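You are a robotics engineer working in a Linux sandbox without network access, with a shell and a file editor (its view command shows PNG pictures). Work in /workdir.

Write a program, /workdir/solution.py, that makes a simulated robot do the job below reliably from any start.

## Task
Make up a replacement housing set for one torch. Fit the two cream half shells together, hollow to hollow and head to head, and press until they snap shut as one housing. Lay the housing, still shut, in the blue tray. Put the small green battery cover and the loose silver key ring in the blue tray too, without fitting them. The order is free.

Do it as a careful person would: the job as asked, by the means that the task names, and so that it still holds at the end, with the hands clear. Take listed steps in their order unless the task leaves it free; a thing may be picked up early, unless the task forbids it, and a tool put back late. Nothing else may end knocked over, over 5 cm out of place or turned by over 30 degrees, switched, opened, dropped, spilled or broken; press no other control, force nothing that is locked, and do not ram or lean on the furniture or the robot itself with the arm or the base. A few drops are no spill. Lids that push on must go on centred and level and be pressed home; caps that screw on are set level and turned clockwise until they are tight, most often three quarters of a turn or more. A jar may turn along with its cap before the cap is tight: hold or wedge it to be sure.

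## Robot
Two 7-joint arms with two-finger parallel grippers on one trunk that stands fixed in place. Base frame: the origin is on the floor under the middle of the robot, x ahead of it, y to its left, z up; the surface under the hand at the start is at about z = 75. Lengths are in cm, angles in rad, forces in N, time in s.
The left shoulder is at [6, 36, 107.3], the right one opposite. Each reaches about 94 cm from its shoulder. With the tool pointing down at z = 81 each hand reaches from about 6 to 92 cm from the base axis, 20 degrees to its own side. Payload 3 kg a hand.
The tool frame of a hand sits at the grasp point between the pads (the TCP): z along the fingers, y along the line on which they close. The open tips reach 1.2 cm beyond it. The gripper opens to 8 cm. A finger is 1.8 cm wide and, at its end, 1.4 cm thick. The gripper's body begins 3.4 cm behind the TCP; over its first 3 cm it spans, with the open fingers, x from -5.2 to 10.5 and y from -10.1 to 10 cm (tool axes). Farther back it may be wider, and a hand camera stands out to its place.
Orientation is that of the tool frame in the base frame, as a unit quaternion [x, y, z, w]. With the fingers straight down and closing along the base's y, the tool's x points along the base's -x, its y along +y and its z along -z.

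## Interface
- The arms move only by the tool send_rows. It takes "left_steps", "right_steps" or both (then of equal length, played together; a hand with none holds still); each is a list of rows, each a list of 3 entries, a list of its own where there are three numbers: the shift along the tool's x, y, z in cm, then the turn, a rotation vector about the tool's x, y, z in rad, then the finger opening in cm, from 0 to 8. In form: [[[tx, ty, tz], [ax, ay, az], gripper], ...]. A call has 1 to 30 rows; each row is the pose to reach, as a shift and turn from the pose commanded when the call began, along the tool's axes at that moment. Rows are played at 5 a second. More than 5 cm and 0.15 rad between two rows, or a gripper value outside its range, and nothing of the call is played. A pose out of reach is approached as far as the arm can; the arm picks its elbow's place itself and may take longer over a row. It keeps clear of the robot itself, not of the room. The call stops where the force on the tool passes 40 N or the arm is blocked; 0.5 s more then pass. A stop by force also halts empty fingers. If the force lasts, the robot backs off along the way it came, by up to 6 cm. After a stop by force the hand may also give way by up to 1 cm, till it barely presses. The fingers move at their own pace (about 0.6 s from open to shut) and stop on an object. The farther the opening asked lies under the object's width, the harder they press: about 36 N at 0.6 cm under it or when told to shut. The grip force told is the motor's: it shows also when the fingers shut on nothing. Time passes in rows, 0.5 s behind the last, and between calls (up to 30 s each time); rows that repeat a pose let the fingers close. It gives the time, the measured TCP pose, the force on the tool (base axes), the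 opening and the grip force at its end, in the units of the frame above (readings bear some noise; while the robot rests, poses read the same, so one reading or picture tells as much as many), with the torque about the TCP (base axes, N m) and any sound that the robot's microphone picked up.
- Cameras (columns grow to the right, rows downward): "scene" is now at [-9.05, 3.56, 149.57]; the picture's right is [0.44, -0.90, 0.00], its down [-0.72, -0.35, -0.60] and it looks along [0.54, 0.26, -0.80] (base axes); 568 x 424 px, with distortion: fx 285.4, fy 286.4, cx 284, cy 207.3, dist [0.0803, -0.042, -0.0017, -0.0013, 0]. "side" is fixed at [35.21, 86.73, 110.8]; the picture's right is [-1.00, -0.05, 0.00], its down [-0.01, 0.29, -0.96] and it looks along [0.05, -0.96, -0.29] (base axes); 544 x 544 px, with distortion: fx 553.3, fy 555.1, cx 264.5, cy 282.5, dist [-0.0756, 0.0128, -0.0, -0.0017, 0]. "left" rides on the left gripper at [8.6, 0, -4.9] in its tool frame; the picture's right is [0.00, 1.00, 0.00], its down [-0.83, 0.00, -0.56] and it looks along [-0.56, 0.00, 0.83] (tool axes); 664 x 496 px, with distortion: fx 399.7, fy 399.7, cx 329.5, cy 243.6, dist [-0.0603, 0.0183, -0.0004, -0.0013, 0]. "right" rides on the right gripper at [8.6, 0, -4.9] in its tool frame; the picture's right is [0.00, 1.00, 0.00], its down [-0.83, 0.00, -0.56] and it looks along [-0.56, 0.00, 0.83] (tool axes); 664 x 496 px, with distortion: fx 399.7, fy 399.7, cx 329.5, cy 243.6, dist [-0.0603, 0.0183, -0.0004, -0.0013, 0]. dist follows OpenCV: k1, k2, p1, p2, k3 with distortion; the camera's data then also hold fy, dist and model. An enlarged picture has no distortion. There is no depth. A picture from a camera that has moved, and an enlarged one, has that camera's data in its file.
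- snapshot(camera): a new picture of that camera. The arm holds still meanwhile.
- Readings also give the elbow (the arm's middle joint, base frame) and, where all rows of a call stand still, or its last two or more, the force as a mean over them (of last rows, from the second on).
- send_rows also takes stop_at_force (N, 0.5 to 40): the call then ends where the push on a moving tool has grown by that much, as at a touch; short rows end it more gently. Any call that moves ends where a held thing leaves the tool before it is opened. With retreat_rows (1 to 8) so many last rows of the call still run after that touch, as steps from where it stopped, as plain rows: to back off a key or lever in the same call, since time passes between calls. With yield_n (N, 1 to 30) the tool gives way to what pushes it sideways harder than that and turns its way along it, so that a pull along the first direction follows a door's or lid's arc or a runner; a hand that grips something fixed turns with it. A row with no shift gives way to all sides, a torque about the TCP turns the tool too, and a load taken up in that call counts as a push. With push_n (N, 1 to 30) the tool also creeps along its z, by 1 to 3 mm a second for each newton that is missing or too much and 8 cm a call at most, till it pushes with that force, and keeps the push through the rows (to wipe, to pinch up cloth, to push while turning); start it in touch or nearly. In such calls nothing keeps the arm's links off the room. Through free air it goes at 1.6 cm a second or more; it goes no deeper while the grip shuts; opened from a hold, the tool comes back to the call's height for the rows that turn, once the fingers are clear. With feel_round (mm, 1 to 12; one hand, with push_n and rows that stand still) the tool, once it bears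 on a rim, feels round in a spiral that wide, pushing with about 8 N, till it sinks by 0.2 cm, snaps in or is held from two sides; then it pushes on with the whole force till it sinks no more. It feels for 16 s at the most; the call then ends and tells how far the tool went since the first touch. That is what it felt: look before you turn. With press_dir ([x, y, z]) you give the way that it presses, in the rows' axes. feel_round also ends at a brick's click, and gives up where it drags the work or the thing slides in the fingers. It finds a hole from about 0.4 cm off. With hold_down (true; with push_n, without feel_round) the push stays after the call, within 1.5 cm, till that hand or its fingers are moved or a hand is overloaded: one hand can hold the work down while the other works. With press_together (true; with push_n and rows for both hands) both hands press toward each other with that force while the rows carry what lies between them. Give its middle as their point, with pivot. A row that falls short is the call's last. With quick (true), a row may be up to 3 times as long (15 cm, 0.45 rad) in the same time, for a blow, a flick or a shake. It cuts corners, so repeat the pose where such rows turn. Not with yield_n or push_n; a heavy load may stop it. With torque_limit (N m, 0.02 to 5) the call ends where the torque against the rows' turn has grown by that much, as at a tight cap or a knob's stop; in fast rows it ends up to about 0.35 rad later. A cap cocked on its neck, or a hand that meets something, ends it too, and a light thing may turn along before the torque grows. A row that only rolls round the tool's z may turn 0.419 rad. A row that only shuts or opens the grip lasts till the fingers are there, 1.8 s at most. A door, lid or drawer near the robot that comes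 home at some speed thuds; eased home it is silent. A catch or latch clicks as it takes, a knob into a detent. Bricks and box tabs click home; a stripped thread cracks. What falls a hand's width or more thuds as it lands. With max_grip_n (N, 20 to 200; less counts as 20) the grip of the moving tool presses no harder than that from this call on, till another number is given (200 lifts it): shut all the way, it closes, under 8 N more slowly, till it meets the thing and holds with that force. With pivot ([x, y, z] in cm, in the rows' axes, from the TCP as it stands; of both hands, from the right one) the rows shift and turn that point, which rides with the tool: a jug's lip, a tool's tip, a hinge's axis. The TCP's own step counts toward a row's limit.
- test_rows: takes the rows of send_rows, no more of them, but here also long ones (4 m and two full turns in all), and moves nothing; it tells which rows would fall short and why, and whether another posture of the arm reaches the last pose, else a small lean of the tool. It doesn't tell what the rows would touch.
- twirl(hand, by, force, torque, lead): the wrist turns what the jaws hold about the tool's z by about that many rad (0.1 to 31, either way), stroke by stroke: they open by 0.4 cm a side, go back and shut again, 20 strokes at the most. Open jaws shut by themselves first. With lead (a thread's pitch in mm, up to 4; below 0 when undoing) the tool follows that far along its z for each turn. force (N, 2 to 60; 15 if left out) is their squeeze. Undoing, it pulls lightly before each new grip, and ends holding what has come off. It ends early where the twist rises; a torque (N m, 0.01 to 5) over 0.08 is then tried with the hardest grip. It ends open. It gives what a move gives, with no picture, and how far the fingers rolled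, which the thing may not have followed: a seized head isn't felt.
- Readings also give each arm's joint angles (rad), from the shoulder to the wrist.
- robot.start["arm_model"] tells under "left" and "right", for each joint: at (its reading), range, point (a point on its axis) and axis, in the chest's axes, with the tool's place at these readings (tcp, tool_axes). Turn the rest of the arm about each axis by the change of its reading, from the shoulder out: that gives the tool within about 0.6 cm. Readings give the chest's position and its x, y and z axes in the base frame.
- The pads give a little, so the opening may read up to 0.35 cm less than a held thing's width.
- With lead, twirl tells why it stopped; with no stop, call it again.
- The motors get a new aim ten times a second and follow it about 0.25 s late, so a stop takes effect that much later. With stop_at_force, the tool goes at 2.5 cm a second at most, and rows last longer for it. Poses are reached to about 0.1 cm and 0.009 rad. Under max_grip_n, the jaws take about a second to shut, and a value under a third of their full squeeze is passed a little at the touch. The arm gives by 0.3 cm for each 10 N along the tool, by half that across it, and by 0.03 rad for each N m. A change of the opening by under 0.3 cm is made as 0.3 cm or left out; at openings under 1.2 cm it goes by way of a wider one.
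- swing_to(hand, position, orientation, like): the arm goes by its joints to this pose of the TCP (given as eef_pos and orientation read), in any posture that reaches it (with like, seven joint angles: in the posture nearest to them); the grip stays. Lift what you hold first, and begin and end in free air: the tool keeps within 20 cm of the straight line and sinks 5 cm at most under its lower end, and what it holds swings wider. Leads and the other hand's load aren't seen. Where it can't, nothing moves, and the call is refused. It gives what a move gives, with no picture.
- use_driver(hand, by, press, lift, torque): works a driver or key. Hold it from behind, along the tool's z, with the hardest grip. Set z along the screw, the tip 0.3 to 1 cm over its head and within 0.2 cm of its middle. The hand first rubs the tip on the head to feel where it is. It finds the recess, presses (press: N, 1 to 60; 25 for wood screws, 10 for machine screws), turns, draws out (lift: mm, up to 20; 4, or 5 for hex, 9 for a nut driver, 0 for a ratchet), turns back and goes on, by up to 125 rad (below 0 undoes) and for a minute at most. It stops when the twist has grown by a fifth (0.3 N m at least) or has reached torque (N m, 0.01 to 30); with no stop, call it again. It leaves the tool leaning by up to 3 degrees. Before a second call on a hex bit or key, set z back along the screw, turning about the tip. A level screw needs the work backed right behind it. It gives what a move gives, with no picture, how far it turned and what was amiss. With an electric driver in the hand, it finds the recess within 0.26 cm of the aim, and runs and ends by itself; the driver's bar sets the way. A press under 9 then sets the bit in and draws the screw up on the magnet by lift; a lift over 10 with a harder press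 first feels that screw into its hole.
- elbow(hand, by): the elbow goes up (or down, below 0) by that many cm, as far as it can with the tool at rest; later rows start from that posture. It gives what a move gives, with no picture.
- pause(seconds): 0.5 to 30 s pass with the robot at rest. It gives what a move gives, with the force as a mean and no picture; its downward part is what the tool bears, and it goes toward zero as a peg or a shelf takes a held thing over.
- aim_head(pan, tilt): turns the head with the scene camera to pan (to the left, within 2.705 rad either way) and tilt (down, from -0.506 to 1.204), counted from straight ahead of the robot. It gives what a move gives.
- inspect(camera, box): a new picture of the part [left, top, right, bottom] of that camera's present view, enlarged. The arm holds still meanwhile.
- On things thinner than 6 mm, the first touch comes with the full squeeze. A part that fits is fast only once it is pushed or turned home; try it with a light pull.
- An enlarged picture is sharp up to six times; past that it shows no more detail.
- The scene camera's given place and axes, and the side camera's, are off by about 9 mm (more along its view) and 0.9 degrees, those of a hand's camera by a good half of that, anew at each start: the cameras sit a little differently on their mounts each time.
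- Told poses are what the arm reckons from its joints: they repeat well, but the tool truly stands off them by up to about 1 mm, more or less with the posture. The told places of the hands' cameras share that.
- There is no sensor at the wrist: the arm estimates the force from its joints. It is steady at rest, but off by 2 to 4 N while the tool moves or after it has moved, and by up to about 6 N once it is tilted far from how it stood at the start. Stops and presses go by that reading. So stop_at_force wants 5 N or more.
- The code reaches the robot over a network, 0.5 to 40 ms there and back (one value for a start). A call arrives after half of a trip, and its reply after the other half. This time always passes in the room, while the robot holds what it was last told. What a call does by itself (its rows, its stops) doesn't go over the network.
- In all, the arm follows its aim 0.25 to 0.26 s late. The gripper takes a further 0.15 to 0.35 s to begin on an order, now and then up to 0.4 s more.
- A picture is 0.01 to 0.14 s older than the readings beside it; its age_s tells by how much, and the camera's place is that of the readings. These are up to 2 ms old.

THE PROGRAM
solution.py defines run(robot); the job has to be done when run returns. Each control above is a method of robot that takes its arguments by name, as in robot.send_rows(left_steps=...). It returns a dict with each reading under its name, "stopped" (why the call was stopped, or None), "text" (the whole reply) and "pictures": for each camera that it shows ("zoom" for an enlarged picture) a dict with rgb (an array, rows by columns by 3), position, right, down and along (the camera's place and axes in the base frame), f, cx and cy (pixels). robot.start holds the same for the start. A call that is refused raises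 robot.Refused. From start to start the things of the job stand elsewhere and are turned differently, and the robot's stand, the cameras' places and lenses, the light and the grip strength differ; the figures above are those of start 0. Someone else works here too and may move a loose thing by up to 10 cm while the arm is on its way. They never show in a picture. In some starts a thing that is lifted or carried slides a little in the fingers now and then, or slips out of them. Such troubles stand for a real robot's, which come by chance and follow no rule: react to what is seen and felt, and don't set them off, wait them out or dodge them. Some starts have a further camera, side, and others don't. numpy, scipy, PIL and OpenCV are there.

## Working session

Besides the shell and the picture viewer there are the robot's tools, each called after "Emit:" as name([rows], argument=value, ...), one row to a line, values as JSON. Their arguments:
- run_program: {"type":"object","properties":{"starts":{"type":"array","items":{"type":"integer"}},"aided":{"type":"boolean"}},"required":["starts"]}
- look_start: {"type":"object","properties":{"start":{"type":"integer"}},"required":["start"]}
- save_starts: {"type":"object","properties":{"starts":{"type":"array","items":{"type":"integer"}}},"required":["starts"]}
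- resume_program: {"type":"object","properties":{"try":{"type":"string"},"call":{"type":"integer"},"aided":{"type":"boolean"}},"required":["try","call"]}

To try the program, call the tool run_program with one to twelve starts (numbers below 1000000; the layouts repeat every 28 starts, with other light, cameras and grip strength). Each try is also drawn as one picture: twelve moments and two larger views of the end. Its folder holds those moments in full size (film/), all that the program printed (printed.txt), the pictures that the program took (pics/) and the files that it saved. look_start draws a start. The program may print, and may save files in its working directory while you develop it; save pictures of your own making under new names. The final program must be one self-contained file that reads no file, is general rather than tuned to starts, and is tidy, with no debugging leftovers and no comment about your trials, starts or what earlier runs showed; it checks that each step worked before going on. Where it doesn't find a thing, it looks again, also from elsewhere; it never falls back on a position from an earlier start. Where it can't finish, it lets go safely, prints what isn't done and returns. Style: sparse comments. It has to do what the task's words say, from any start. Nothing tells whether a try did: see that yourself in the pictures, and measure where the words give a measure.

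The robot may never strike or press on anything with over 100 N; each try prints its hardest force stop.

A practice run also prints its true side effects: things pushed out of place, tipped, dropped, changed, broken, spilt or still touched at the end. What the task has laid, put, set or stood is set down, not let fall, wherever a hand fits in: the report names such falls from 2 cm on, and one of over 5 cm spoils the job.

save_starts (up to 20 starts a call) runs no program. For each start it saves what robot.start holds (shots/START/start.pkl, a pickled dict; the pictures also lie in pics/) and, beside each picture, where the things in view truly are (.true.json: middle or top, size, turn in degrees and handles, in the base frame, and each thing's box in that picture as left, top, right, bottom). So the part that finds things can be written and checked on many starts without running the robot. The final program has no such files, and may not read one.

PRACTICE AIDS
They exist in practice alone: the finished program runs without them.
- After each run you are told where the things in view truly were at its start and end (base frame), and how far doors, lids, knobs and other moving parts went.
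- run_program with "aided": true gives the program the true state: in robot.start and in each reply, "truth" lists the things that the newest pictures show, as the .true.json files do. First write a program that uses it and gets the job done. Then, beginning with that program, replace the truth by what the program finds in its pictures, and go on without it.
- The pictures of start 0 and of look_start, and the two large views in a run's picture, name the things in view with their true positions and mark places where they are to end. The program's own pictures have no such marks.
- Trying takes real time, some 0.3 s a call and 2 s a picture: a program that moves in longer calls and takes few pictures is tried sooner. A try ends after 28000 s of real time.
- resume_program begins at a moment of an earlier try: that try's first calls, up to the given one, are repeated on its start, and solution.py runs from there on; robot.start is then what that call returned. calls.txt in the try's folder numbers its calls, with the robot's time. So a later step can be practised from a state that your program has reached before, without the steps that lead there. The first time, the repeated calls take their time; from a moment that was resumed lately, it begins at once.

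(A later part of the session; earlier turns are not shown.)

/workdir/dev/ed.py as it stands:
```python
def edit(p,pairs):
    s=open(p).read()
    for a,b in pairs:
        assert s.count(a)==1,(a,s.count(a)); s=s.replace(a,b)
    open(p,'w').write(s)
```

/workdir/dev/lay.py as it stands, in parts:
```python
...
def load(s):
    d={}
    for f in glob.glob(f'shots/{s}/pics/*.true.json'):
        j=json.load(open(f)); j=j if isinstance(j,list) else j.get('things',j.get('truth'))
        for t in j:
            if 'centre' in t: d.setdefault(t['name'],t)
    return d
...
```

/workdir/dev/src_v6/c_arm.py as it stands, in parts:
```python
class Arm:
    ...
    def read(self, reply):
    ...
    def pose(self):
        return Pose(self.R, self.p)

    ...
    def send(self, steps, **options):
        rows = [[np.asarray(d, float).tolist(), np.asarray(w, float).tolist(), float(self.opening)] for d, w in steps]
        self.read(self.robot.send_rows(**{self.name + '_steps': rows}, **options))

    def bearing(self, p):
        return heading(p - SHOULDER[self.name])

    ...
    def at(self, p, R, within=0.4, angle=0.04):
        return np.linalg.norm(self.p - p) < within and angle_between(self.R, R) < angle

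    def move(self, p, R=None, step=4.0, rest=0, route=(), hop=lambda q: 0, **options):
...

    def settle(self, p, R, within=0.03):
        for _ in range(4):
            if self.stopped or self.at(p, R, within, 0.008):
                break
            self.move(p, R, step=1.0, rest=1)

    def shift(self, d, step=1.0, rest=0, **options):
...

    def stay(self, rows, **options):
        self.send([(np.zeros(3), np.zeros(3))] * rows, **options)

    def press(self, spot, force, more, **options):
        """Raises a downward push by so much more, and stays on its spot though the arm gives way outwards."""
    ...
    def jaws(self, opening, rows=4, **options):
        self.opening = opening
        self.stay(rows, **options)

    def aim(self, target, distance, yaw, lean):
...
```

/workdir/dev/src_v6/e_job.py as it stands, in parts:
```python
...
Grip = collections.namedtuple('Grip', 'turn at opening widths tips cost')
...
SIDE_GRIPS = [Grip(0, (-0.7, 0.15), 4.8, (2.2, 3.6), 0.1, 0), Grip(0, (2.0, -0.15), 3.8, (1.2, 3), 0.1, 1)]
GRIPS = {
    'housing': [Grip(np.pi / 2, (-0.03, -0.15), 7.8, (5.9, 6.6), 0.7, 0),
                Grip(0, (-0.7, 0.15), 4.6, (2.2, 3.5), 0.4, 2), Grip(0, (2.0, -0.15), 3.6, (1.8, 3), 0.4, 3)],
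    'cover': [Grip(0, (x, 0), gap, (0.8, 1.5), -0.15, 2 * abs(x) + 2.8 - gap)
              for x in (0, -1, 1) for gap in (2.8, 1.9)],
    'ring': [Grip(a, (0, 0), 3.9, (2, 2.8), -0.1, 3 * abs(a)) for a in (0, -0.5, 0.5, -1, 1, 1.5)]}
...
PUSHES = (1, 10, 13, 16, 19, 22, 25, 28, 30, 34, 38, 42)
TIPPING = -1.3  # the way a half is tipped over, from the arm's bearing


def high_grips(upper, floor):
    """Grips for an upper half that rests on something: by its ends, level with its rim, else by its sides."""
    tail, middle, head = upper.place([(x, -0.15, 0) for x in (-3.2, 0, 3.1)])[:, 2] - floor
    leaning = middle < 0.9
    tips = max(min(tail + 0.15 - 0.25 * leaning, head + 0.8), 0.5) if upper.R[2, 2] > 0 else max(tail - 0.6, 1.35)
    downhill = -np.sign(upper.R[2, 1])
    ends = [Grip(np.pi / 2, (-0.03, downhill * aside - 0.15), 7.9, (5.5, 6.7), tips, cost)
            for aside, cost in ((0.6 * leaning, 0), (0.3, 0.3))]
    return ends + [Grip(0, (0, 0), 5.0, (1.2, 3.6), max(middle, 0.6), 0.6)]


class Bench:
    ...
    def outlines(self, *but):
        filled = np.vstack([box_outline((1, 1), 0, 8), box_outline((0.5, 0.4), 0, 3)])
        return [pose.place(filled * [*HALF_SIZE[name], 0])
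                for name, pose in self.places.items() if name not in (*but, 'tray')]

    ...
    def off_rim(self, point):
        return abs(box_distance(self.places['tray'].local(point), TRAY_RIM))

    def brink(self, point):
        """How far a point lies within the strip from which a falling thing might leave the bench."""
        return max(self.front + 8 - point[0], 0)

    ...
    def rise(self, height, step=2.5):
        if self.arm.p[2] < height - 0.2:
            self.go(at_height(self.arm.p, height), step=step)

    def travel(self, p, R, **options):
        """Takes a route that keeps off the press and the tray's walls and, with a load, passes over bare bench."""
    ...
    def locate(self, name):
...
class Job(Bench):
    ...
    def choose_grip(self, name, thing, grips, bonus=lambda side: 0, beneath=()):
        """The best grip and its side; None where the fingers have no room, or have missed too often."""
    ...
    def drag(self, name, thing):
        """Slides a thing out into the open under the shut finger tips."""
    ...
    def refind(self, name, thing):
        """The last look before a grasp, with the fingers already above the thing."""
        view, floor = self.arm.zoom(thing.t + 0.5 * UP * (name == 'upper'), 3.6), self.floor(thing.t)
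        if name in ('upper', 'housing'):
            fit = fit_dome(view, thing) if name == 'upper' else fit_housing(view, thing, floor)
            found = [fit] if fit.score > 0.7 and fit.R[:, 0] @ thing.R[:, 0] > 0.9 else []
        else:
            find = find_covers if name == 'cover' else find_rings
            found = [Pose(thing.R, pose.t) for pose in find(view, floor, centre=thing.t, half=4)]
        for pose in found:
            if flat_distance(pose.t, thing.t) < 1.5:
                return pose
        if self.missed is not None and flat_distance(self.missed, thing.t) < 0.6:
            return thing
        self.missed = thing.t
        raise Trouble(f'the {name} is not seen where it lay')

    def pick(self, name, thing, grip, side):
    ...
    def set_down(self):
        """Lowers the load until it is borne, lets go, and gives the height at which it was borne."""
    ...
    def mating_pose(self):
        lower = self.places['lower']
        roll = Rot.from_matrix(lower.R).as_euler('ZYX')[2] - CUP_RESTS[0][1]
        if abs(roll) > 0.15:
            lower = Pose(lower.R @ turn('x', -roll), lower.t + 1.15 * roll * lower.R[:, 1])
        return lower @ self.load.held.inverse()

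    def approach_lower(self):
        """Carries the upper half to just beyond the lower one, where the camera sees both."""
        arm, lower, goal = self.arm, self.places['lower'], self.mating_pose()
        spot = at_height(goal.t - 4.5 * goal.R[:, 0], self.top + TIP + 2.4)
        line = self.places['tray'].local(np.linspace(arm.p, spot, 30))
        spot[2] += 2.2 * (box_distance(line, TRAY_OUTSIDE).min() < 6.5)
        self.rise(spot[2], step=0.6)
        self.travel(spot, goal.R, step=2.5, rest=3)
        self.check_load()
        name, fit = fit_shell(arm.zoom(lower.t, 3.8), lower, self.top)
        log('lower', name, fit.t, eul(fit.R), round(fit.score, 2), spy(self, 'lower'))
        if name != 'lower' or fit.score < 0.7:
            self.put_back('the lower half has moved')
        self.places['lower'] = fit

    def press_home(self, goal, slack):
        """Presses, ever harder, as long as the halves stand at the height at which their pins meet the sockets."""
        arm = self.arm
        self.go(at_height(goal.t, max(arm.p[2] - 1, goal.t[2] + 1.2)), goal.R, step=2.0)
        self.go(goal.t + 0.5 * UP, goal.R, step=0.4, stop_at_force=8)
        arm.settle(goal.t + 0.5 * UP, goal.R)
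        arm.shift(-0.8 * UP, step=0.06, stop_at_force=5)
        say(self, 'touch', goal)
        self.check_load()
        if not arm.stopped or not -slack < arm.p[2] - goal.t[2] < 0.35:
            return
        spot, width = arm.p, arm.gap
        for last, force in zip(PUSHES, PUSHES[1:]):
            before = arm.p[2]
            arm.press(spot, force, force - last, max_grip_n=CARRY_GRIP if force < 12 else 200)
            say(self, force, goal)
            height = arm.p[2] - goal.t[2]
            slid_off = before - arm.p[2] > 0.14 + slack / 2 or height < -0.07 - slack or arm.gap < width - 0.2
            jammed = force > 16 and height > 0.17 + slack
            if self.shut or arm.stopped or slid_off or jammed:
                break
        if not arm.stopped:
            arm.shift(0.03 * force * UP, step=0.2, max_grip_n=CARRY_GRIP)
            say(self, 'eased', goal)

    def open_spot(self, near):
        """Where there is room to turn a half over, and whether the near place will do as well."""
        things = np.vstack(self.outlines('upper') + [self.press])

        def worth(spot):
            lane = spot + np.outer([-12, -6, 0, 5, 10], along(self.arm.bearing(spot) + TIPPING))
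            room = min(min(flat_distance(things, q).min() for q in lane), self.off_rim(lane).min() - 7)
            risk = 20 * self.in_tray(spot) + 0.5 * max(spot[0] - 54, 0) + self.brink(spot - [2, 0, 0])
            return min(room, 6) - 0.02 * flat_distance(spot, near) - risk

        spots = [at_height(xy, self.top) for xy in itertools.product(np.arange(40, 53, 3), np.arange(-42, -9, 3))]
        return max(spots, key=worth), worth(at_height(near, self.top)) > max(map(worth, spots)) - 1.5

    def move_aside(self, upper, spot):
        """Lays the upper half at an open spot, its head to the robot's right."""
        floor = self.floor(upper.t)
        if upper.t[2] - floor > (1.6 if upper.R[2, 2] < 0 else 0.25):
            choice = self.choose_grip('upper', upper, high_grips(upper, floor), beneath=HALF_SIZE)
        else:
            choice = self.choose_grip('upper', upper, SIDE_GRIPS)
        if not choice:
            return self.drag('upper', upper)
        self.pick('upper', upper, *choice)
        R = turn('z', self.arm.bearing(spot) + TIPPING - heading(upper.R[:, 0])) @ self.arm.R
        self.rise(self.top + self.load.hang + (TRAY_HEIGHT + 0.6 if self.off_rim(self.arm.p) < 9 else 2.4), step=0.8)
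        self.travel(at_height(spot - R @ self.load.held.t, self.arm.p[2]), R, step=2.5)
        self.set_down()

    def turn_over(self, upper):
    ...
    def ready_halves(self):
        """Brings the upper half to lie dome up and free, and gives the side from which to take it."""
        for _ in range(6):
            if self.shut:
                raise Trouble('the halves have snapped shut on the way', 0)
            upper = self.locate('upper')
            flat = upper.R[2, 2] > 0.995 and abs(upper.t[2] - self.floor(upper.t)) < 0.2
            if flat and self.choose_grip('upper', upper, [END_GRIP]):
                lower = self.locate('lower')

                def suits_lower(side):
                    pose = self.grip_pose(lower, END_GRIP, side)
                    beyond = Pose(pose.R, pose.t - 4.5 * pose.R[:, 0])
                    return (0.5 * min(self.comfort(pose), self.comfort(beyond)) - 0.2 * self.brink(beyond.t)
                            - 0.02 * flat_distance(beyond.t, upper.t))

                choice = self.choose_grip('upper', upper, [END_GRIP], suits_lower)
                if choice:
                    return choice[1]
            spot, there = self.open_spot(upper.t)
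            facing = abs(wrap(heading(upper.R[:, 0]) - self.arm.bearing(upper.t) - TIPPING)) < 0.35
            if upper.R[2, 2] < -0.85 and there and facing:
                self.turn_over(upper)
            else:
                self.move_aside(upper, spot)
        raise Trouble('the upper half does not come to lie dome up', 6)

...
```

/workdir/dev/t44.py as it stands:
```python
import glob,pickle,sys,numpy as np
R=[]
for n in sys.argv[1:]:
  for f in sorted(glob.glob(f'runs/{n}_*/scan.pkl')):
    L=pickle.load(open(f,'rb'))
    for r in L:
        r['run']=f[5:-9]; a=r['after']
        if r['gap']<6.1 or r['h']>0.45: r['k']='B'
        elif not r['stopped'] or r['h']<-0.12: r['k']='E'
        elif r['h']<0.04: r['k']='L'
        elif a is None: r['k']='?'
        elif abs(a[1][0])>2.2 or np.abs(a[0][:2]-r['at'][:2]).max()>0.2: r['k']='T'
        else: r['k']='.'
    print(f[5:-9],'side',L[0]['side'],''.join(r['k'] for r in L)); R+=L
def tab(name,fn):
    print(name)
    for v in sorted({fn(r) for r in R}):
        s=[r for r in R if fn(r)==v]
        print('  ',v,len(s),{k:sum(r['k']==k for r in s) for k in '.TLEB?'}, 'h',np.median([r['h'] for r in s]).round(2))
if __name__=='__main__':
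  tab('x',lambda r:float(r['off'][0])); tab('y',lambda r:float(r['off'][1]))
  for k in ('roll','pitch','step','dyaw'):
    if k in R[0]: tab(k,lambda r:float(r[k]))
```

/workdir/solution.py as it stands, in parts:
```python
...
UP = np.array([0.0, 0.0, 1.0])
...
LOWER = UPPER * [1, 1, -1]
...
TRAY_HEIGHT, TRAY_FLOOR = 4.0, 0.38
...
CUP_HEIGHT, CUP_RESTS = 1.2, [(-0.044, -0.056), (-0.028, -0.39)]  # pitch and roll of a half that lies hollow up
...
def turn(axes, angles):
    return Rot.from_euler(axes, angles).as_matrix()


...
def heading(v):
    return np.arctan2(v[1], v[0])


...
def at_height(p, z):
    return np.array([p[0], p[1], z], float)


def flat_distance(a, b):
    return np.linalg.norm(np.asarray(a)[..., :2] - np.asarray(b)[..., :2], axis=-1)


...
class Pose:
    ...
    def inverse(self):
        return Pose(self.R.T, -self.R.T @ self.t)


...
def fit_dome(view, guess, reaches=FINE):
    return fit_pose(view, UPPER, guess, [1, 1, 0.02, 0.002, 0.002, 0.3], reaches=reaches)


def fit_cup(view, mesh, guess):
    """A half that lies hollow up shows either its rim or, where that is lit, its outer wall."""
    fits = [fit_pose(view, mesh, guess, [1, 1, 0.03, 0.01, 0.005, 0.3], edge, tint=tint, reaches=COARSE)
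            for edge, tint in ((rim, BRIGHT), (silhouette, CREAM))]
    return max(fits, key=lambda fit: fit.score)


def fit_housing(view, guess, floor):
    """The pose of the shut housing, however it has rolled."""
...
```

```bash
cd /workdir && for f in runs/071_*/log.txt; do echo $f; grep -E '^(pick lower|fit lower| down|TROUBLE)' $f | grep -v "not seen where" | awk '/^pick lower/{p=$0; n=3; next} n>0{ p=p " | " substr($0,1,70); n--; if(n==0||/^fit/){print p; n=0}}' | sed 's/None//g; s/  */ /g' | cut -c1-200; done; grep -h -B3 "left the tool" runs/071_start12/log.txt | grep -v "^     " | cut -c1-120 | head -24
```

```text
runs/071_start12/log.txt
pick lower [ 32.498 -16.043 76.266] [-26.3 -2.5 -3.1] 0 0 | down 0.04 [ 0.9 -0.5 1.8] 6.32 | fit lower [ 43.863 -26.048 76.272] [ 3.6 -2.6 -3.3] 0.99 
pick lower [ 43.109 -25.998 76.269] [ 5.3 -1.6 -22.3] 0 0 | down -0.02 [ 1.9 -2.3 3. ] 6.24 | fit lower [ 43.948 -26.085 76.273] [ 0.6 -2.6 -3.3] 0.98 
pick lower [ 42.818 -27.61 76.277] [ 2.4 -1.6 -22.3] 0 0 | down -0.04 [ 0.8 -1.3 2. ] 6.25 | fit lower [ 43.847 -25.995 76.279] [ 0.3 -2.6 -3.2] 0.98 
pick lower [ 43.449 -25.889 76.276] [ 0.4 -1.6 -22.2] 0 0 | down -0.04 [-1.3 -1.3 2.7] 6.21 | fit lower [ 43.854 -25.92 76.274] [ 0.9 -2.5 -3.3] 0.99 
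pick lower [ 44.277 -33.76 76.272] [34.7 -2.6 -3.3] 0 0 | down 0.0 [-0.1 -0.9 3. ] 6.27 | fit lower [ 43.908 -25.962 76.27 ] [-0.1 -2.6 -3.3] 0.98 
runs/071_start15/log.txt
pick lower [ 29.983 -20.229 76.226] [-25.3 -2.5 -3.3] 0 0 | down 0.01 [ 1.2 -0.8 0.4] 6.26 | fit lower [ 44.061 -20.019 76.23 ] [ 0. -2.5 -3.3] 0.99 
pick lower [ 44.179 -20.791 76.217] [-37.5 -2.5 -3.4] 0 0 | down 0.0 [ 0.4 -1. 1.5] 6.24 | fit lower [ 44.066 -20.055 76.224] [ 0.2 -2.5 -3.3] 0.99 
pick lower [ 45.807 -32.672 76.226] [27.3 -2.5 -3.3] 0 0 | down -0.02 [ 0.9 -1.2 1. ] 6.26 | fit lower [ 44.092 -19.903 76.231] [-0.3 -2.5 -3.3] 0.99 
runs/071_start23/log.txt
pick lower [ 33.352 -12.84 76.249] [-119.9 -2.5 -3.2] 0 1 | TROUBLE stopped in row 8 (right hand): the held thing left the tool; t | fit lower [ 41.071 -16.787 76.248] [-165.4 -2.5 -3.1] 1.0 
pick lower [ 41.064 -16.79 76.245] [-165.4 -2.5 -3.1] 0 1 | down -0.03 [0.8 1.1 0. ] 6.26 | fit lower [ 43.936 -18.036 76.249] [179.9 -2.5 -3.2] 1.0 
pick lower [ 43.56 -22.588 76.249] [-169.9 -2.5 -3.2] 0 1 | down 0.01 [0.1 0.6 0.3] 6.23 | fit lower [ 43.897 -18.089 76.241] [178.6 -2.5 -2.8] 0.99 
pick lower [ 45.585 -16.824 76.25 ] [-100.5 -2.5 -3.4] 0 0 | down 0.01 [0.1 1. 0.8] 6.23 | fit lower [ 43.664 -18.419 76.247] [175.6 -2.5 -3.1] 1.0 
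runs/071_start5/log.txt
pick lower [ 42.603 -36.339 76.212] [54. -2.5 -3.2] 0 1 | down -0.05 [ 1.3 -0.4 1.3] 6.26 | fit lower [ 44.033 -31.899 76.215] [-0.7 -2.5 -3.4] 0.99 
pick lower [ 44.067 -33.327 76.218] [-44. -2.5 -3.4] 0 0 | down -0.01 [ 1.6 -0.3 1. ] 6.26 | fit lower [ 44.026 -31.968 76.223] [-0. -2.5 -3.4] 0.99 
runs/071_start6/log.txt
pick lower [ 42.055 -11.965 76.277] [126.2 -2.5 -3.3] 0 1 | down -0.03 [ 0.4 -0.4 -0.9] 6.24 | fit lower [ 43.776 -16.111 76.278] [178.2 -2.5 -3.3] 1.0 
pick lower [ 43.944 -20.409 76.283] [167.1 -1.6 -22.3] 0 1 | down -0.16 [-0.1 -0.4 1.3] 6.24 | fit lower [ 44.042 -15.982 76.279] [-180. -2.5 -3.3] 1.0 
pick lower [ 44.976 -14.51 76.281] [149.5 -1.6 -22.3] 0 1 | down -0.11 [-0.3 -0.5 1.2] 6.24 | fit lower [ 44.121 -15.977 76.28 ] [-179.8 -2.5 -3.3] 1.0 
pick lower [ 45.698 -20.223 76.281] [146.3 -1.6 -22.3] 0 1 | TROUBLE stopped in row 3 (right hand): the held thing left the tool; t | fit lower [ 45.715 -18.402 76.28 ] [137.1 -2.5 -3.4] 1.0 
pick lower [ 45.735 -18.405 76.277] [137.1 -2.5 -3.3] 0 1 | down -0.02 [ 0.8 0.4 -0.1] 6.24 | fit lower [ 44.102 -16.019 76.277] [179.4 -2.5 -3.3] 1.0 
runs/071_start8/log.txt
pick lower [ 34.902 -20.312 76.212] [59.9 -2.5 -3.4] 0 1 | down 0.01 [-0.4 0.5 -0.7] 6.28 | fit lower [ 43.928 -20.088 76.223] [-0. -2.5 -3.2] 0.98 
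lower lower [ 43.867 -26.158  76.296] [ 2.7 -2.5 -3.2] 0.98 None
  in hand 6.24 [ 0.006 -0.009  0.012] [ 0.1 -0.1  0. ] 0.99
TROUBLE stopped in row 4 (right hand): the held thing left the tool; the commanded pose is now the measured one 98
--
lower lower [ 43.921 -26.258  76.303] [ 1.5 -2.5 -3.2] 0.98 None
  in hand 6.25 [-0.014 -0.02  -0.001] [ 0.  -0.   0.2] 0.99
TROUBLE stopped in row 4 (right hand): the held thing left the tool; the commanded pose is now the measured one 135
--
lower lower [ 44.204 -26.157  76.298] [-0.6 -2.5 -3.2] 0.96 None
  in hand 6.25 [-0.002  0.018 -0.006] [-0.  -0.  -0.1] 0.96
TROUBLE stopped in row 4 (right hand): the held thing left the tool; the commanded pose is now the measured one 310
--
lower lower [ 44.231 -26.345  76.289] [-1.7 -2.5 -3.3] 0.98 None
  in hand 6.27 [-0.024 -0.005  0.   ] [ 0.1 -0.2  0. ] 0.99
TROUBLE stopped in row 4 (right hand): the held thing left the tool; the commanded pose is now the measured one 350
--
lower lower [ 44.223 -26.469  76.296] [-2.5 -2.5 -3.2] 0.99 None
  in hand 6.25 [-0.02  -0.014 -0.03 ] [0.1 0.  0. ] 0.99
TROUBLE stopped in row 4 (right hand): the held thing left the tool; the commanded pose is now the measured one 405
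--
lower lower [ 43.702 -27.312  76.288] [-9.4 -2.5 -3.3] 0.97 None
  in hand 6.25 [ 0.014  0.02  -0.015] [ 0.1 -0.1 -0. ] 0.99
TROUBLE stopped in row 3 (right hand): the held thing left the tool; the commanded pose is now the measured one 602
--
```

```bash
cd /workdir && cat > dev/t46.py <<'EOF'
import sys,io,contextlib; sys.argv=['', '071']
with contextlib.redirect_stdout(io.StringIO()): exec(open('dev/t44.py').read().split("if __name__")[0])
N=[r for r in R if r['k'] in '.?']
b=np.array([r['before'][:2]-r['off'][:2] for r in N]); a=np.array([r['at'][:2]-r['off'][:2] for r in N]); sg=np.array([np.sign(np.cos(np.radians(r['e'][0]))) for r in N])[:,None]
b*=sg; a*=sg
print('base-frame: before mean',b.mean(0).round(3),'sd',b.std(0).round(3),' at mean',a.mean(0).round(3),'sd',a.std(0).round(3),'slope',[np.polyfit(b[:,i],a[:,i],1)[0].round(2) for i in (0,1)], 'resid',(a-b).std(0).round(3))
for st in (.03,.06,.15):
    m=np.array([r['step']==st for r in N]); print(st,a[m].mean(0).round(3),a[m].std(0).round(3))
# which predicts the bad touches better
for key in ('off','before','at'):
    for ax in (0,1):
        g=np.array([r[key][ax] for r in R if r['k']=='.' and r['side']==0]); t=np.array([r[key][ax] for r in R if r['k'] in 'TLEB' and r['side']==0])
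        print(key,'xy'[ax],g.mean().round(3),g.std().round(3),'| bad',t.mean().round(3),t.std().round(3))
EOF
python3 dev/t46.py
```

```text
base-frame: before mean [0.001 0.   ] sd [0.036 0.035]  at mean [ 0.012 -0.   ] sd [0.038 0.038] slope [np.float64(0.63), np.float64(0.74)] resid [0.033 0.03 ]
0.03 [0.01  0.003] [0.039 0.035]
0.06 [ 0.013 -0.   ] [0.035 0.036]
0.15 [ 0.012 -0.003] [0.04  0.043]
off x -0.007 0.032 | bad 0.01 0.03
off y 0.001 0.048 | bad -0.022 0.047
before x -0.007 0.049 | bad 0.019 0.048
before y 0.002 0.06 | bad -0.025 0.062
at x 0.004 0.048 | bad 0.029 0.059
at y -0.003 0.062 | bad -0.024 0.073
```

```bash
cd /workdir && python3 - <<'EOF'
from dev.ed import edit
edit('src/c_arm.py', [("""    def settle(self, p, R, within=0.03):
        for _ in range(4):
            if self.stopped or self.at(p, R, within, 0.008):
                break
            self.move(p, R, step=1.0, rest=1)
""", """    def settle(self, p, R, within):
        for slack in np.linspace(1, 1.8, 7):
            if self.stopped or flat_distance(self.p, p) < within * slack and self.at(p, R, 0.12, 0.008 * slack):
                break
            self.move(p, R, step=1.0, rest=1)
"""), ("""    def stay(self, rows, **options):
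        self.send([(np.zeros(3), np.zeros(3))] * rows, **options)

""", ""), ("""        self.stay(rows, **options)
""", """        self.send([(np.zeros(3), np.zeros(3))] * rows, **options)
""")])
edit('src/e_job.py', [
("""GRIPS = {
""", """GRIPS = {
    'lower': [Grip(np.pi / 2, (-0.03, -0.15), 7.6, (5.9, 6.6), 0.55, 0)],
"""),
("""TIPPING = -1.3""", """LEAD_IN = np.array([-0.03, 0.045, 0])  # from here the pins draw the lower half in; from the other side they flick it
TIPPING = -1.3"""),
("""def high_grips(upper, floor):""", """def is_rolled(lower):
    return abs(lower.R[2, 1]) > 0.2


def high_grips(upper, floor):"""),
("""        if name in ('upper', 'housing'):
            fit = fit_dome(view, thing) if name == 'upper' else fit_housing(view, thing, floor)
            found = [fit] if fit.score > 0.7 and fit.R[:, 0] @ thing.R[:, 0] > 0.9 else []
        else:
            find = find_covers if name == 'cover' else find_rings
            found = [Pose(thing.R, pose.t) for pose in find(view, floor, centre=thing.t, half=4)]
""", """        if name in ('cover', 'ring'):
            find = find_covers if name == 'cover' else find_rings
            found = [Pose(thing.R, pose.t) for pose in find(view, floor, centre=thing.t, half=4)]
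        else:
            if name == 'housing':
                fit = fit_housing(view, thing, floor)
            else:
                fit = fit_dome(view, thing) if name == 'upper' else fit_cup(view, LOWER, thing)
            found = [fit] if fit.score > 0.7 and fit.R[:, 0] @ thing.R[:, 0] > 0.9 else []
"""),
("""        lower = self.places['lower']
        roll = Rot.from_matrix(lower.R).as_euler('ZYX')[2] - CUP_RESTS[0][1]
        if abs(roll) > 0.15:
            lower = Pose(lower.R @ turn('x', -roll), lower.t + 1.15 * roll * lower.R[:, 1])
        return lower @ self.load.held.inverse()
""", """        held = self.load.held
        skew = turn('z', -0.008 * held.R[0, 1])  # the outlines seem turned by this much, by the side seen
        return self.places['lower'] @ Pose(skew, LEAD_IN) @ held.inverse()
"""),
("""        if name != 'lower' or fit.score < 0.7:
""", """        if name != 'lower' or fit.score < 0.7 or is_rolled(fit):
"""),
("""        arm.settle(goal.t + 0.5 * UP, goal.R)
""", """        arm.settle(goal.t + 0.5 * UP, goal.R, within=0.022)
"""),
("""    def open_spot(self, near):
        \"\"\"Where there is room to turn a half over, and whether the near place will do as well.\"\"\"
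        things = np.vstack(self.outlines('upper') + [self.press])
""", """    def open_spot(self, name):
        \"\"\"Where there is room to work on a half, and whether its present place will do as well.\"\"\"
        things, near = np.vstack(self.outlines(name) + [self.press]), self.places[name].t
"""),
("""        R = turn('z', self.arm.bearing(spot) + TIPPING - heading(upper.R[:, 0])) @ self.arm.R
        self.rise(self.top + self.load.hang + (TRAY_HEIGHT + 0.6 if self.off_rim(self.arm.p) < 9 else 2.4), step=0.8)
        self.travel(at_height(spot - R @ self.load.held.t, self.arm.p[2]), R, step=2.5)
        self.set_down()
""", """        self.carry_to(spot, turn('z', self.arm.bearing(spot) + TIPPING - heading(upper.R[:, 0])) @ self.arm.R, 2.4)

    def seat_lower(self, lower):
        \"\"\"Lays the lower half level at an open spot, its round sides turned away from the bench's edge.\"\"\"
        choice = self.choose_grip('lower', lower, GRIPS['lower'])
        if not choice:
            return self.drag('lower', lower)
        self.pick('lower', lower, *choice)
        spot = self.open_spot('lower')[0]
        poses = [Pose(turn('ZYX', [yaw, *CUP_RESTS[0]]), spot) @ self.load.held.inverse() for yaw in (0, np.pi)]
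        self.carry_to(spot, max(poses, key=self.merit).R, 1.6)
"""),
("""    def move_aside(self, upper, spot):""", """    def carry_to(self, spot, R, lift):
        self.rise(self.top + self.load.hang + (TRAY_HEIGHT + 0.6 if self.off_rim(self.arm.p) < 9 else lift), step=0.8)
        self.travel(at_height(spot - R @ self.load.held.t, self.arm.p[2]), R, step=2.5)
        self.set_down()

    def move_aside(self, upper, spot):"""),
("""                lower = self.locate('lower')

""", """                lower = self.locate('lower')
                if is_rolled(lower) or self.brink(lower.t) and self.choose_grip('lower', lower, GRIPS['lower']):
                    self.seat_lower(lower)
                    continue

"""),
("""self.open_spot(upper.t)""", """self.open_spot('upper')"""),
("""        \"\"\"Brings the upper half to lie dome up and free, and gives the side from which to take it.\"\"\"
        for _ in range(6):""", """        \"\"\"Brings the upper half to lie dome up, the lower one level, and gives the side from which to take the first.\"\"\"
        for _ in range(8):"""),
("""'the upper half does not come to lie dome up'""", """'the halves do not come to lie ready'"""),
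])
EOF
sh dev/mk.sh && python3 -c "import ast;ast.parse(open('solution.py').read())" && grep -n "def way_out" -A3 src/e_job.py | head -5; awk 'length>120' src/*.py | grep -v "log(" ; cat dev/final.py | head -40
```

```text
351:    def way_out(self, name, thing):
352-        """The slide that leaves most room for a grip, and squeezes the thing against nothing."""
353-        grip = GRIPS.get(name, [END_GRIP])[0]
354-        near = np.vstack(self.outlines(name) + self.tray_walls() + [self.press])
        """Brings the upper half to lie dome up, the lower one level, and gives the side from which to take the first."""
import glob, re
s = ''.join(open(f).read() for f in sorted(glob.glob('src/[a-e]_*.py')))
s = ''.join(l for l in s.splitlines(True) if not re.match(r'\s*(log|say)\(', l))
for old, new in [('wrap_robot(robot)', 'robot'),
                 ('self.arm.mount, self.top, count =', 'self.arm.mount, self.top ='),
                 ('    x, count = guess, 0\n', '    x = guess\n'),
                 ('        count = np.sum(abs(misfit(x)[:-7]) < 0.05) // 2\n', ''),
                 ('return x[:6], x[6], count', 'return x[:6], x[6]'),
                 ("        self.force = np.array(reply[self.name + '_force'], float)\n", ''),
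                 (' agree, and the number of matches."""', ' agree."""')]:
    assert s.count(old) == 1, old
    s = s.replace(old, new)
s = re.sub(r'\n+(\n(def|class) )', r'\n\n\1', s)
open('solution.py', 'w').write(s)
```

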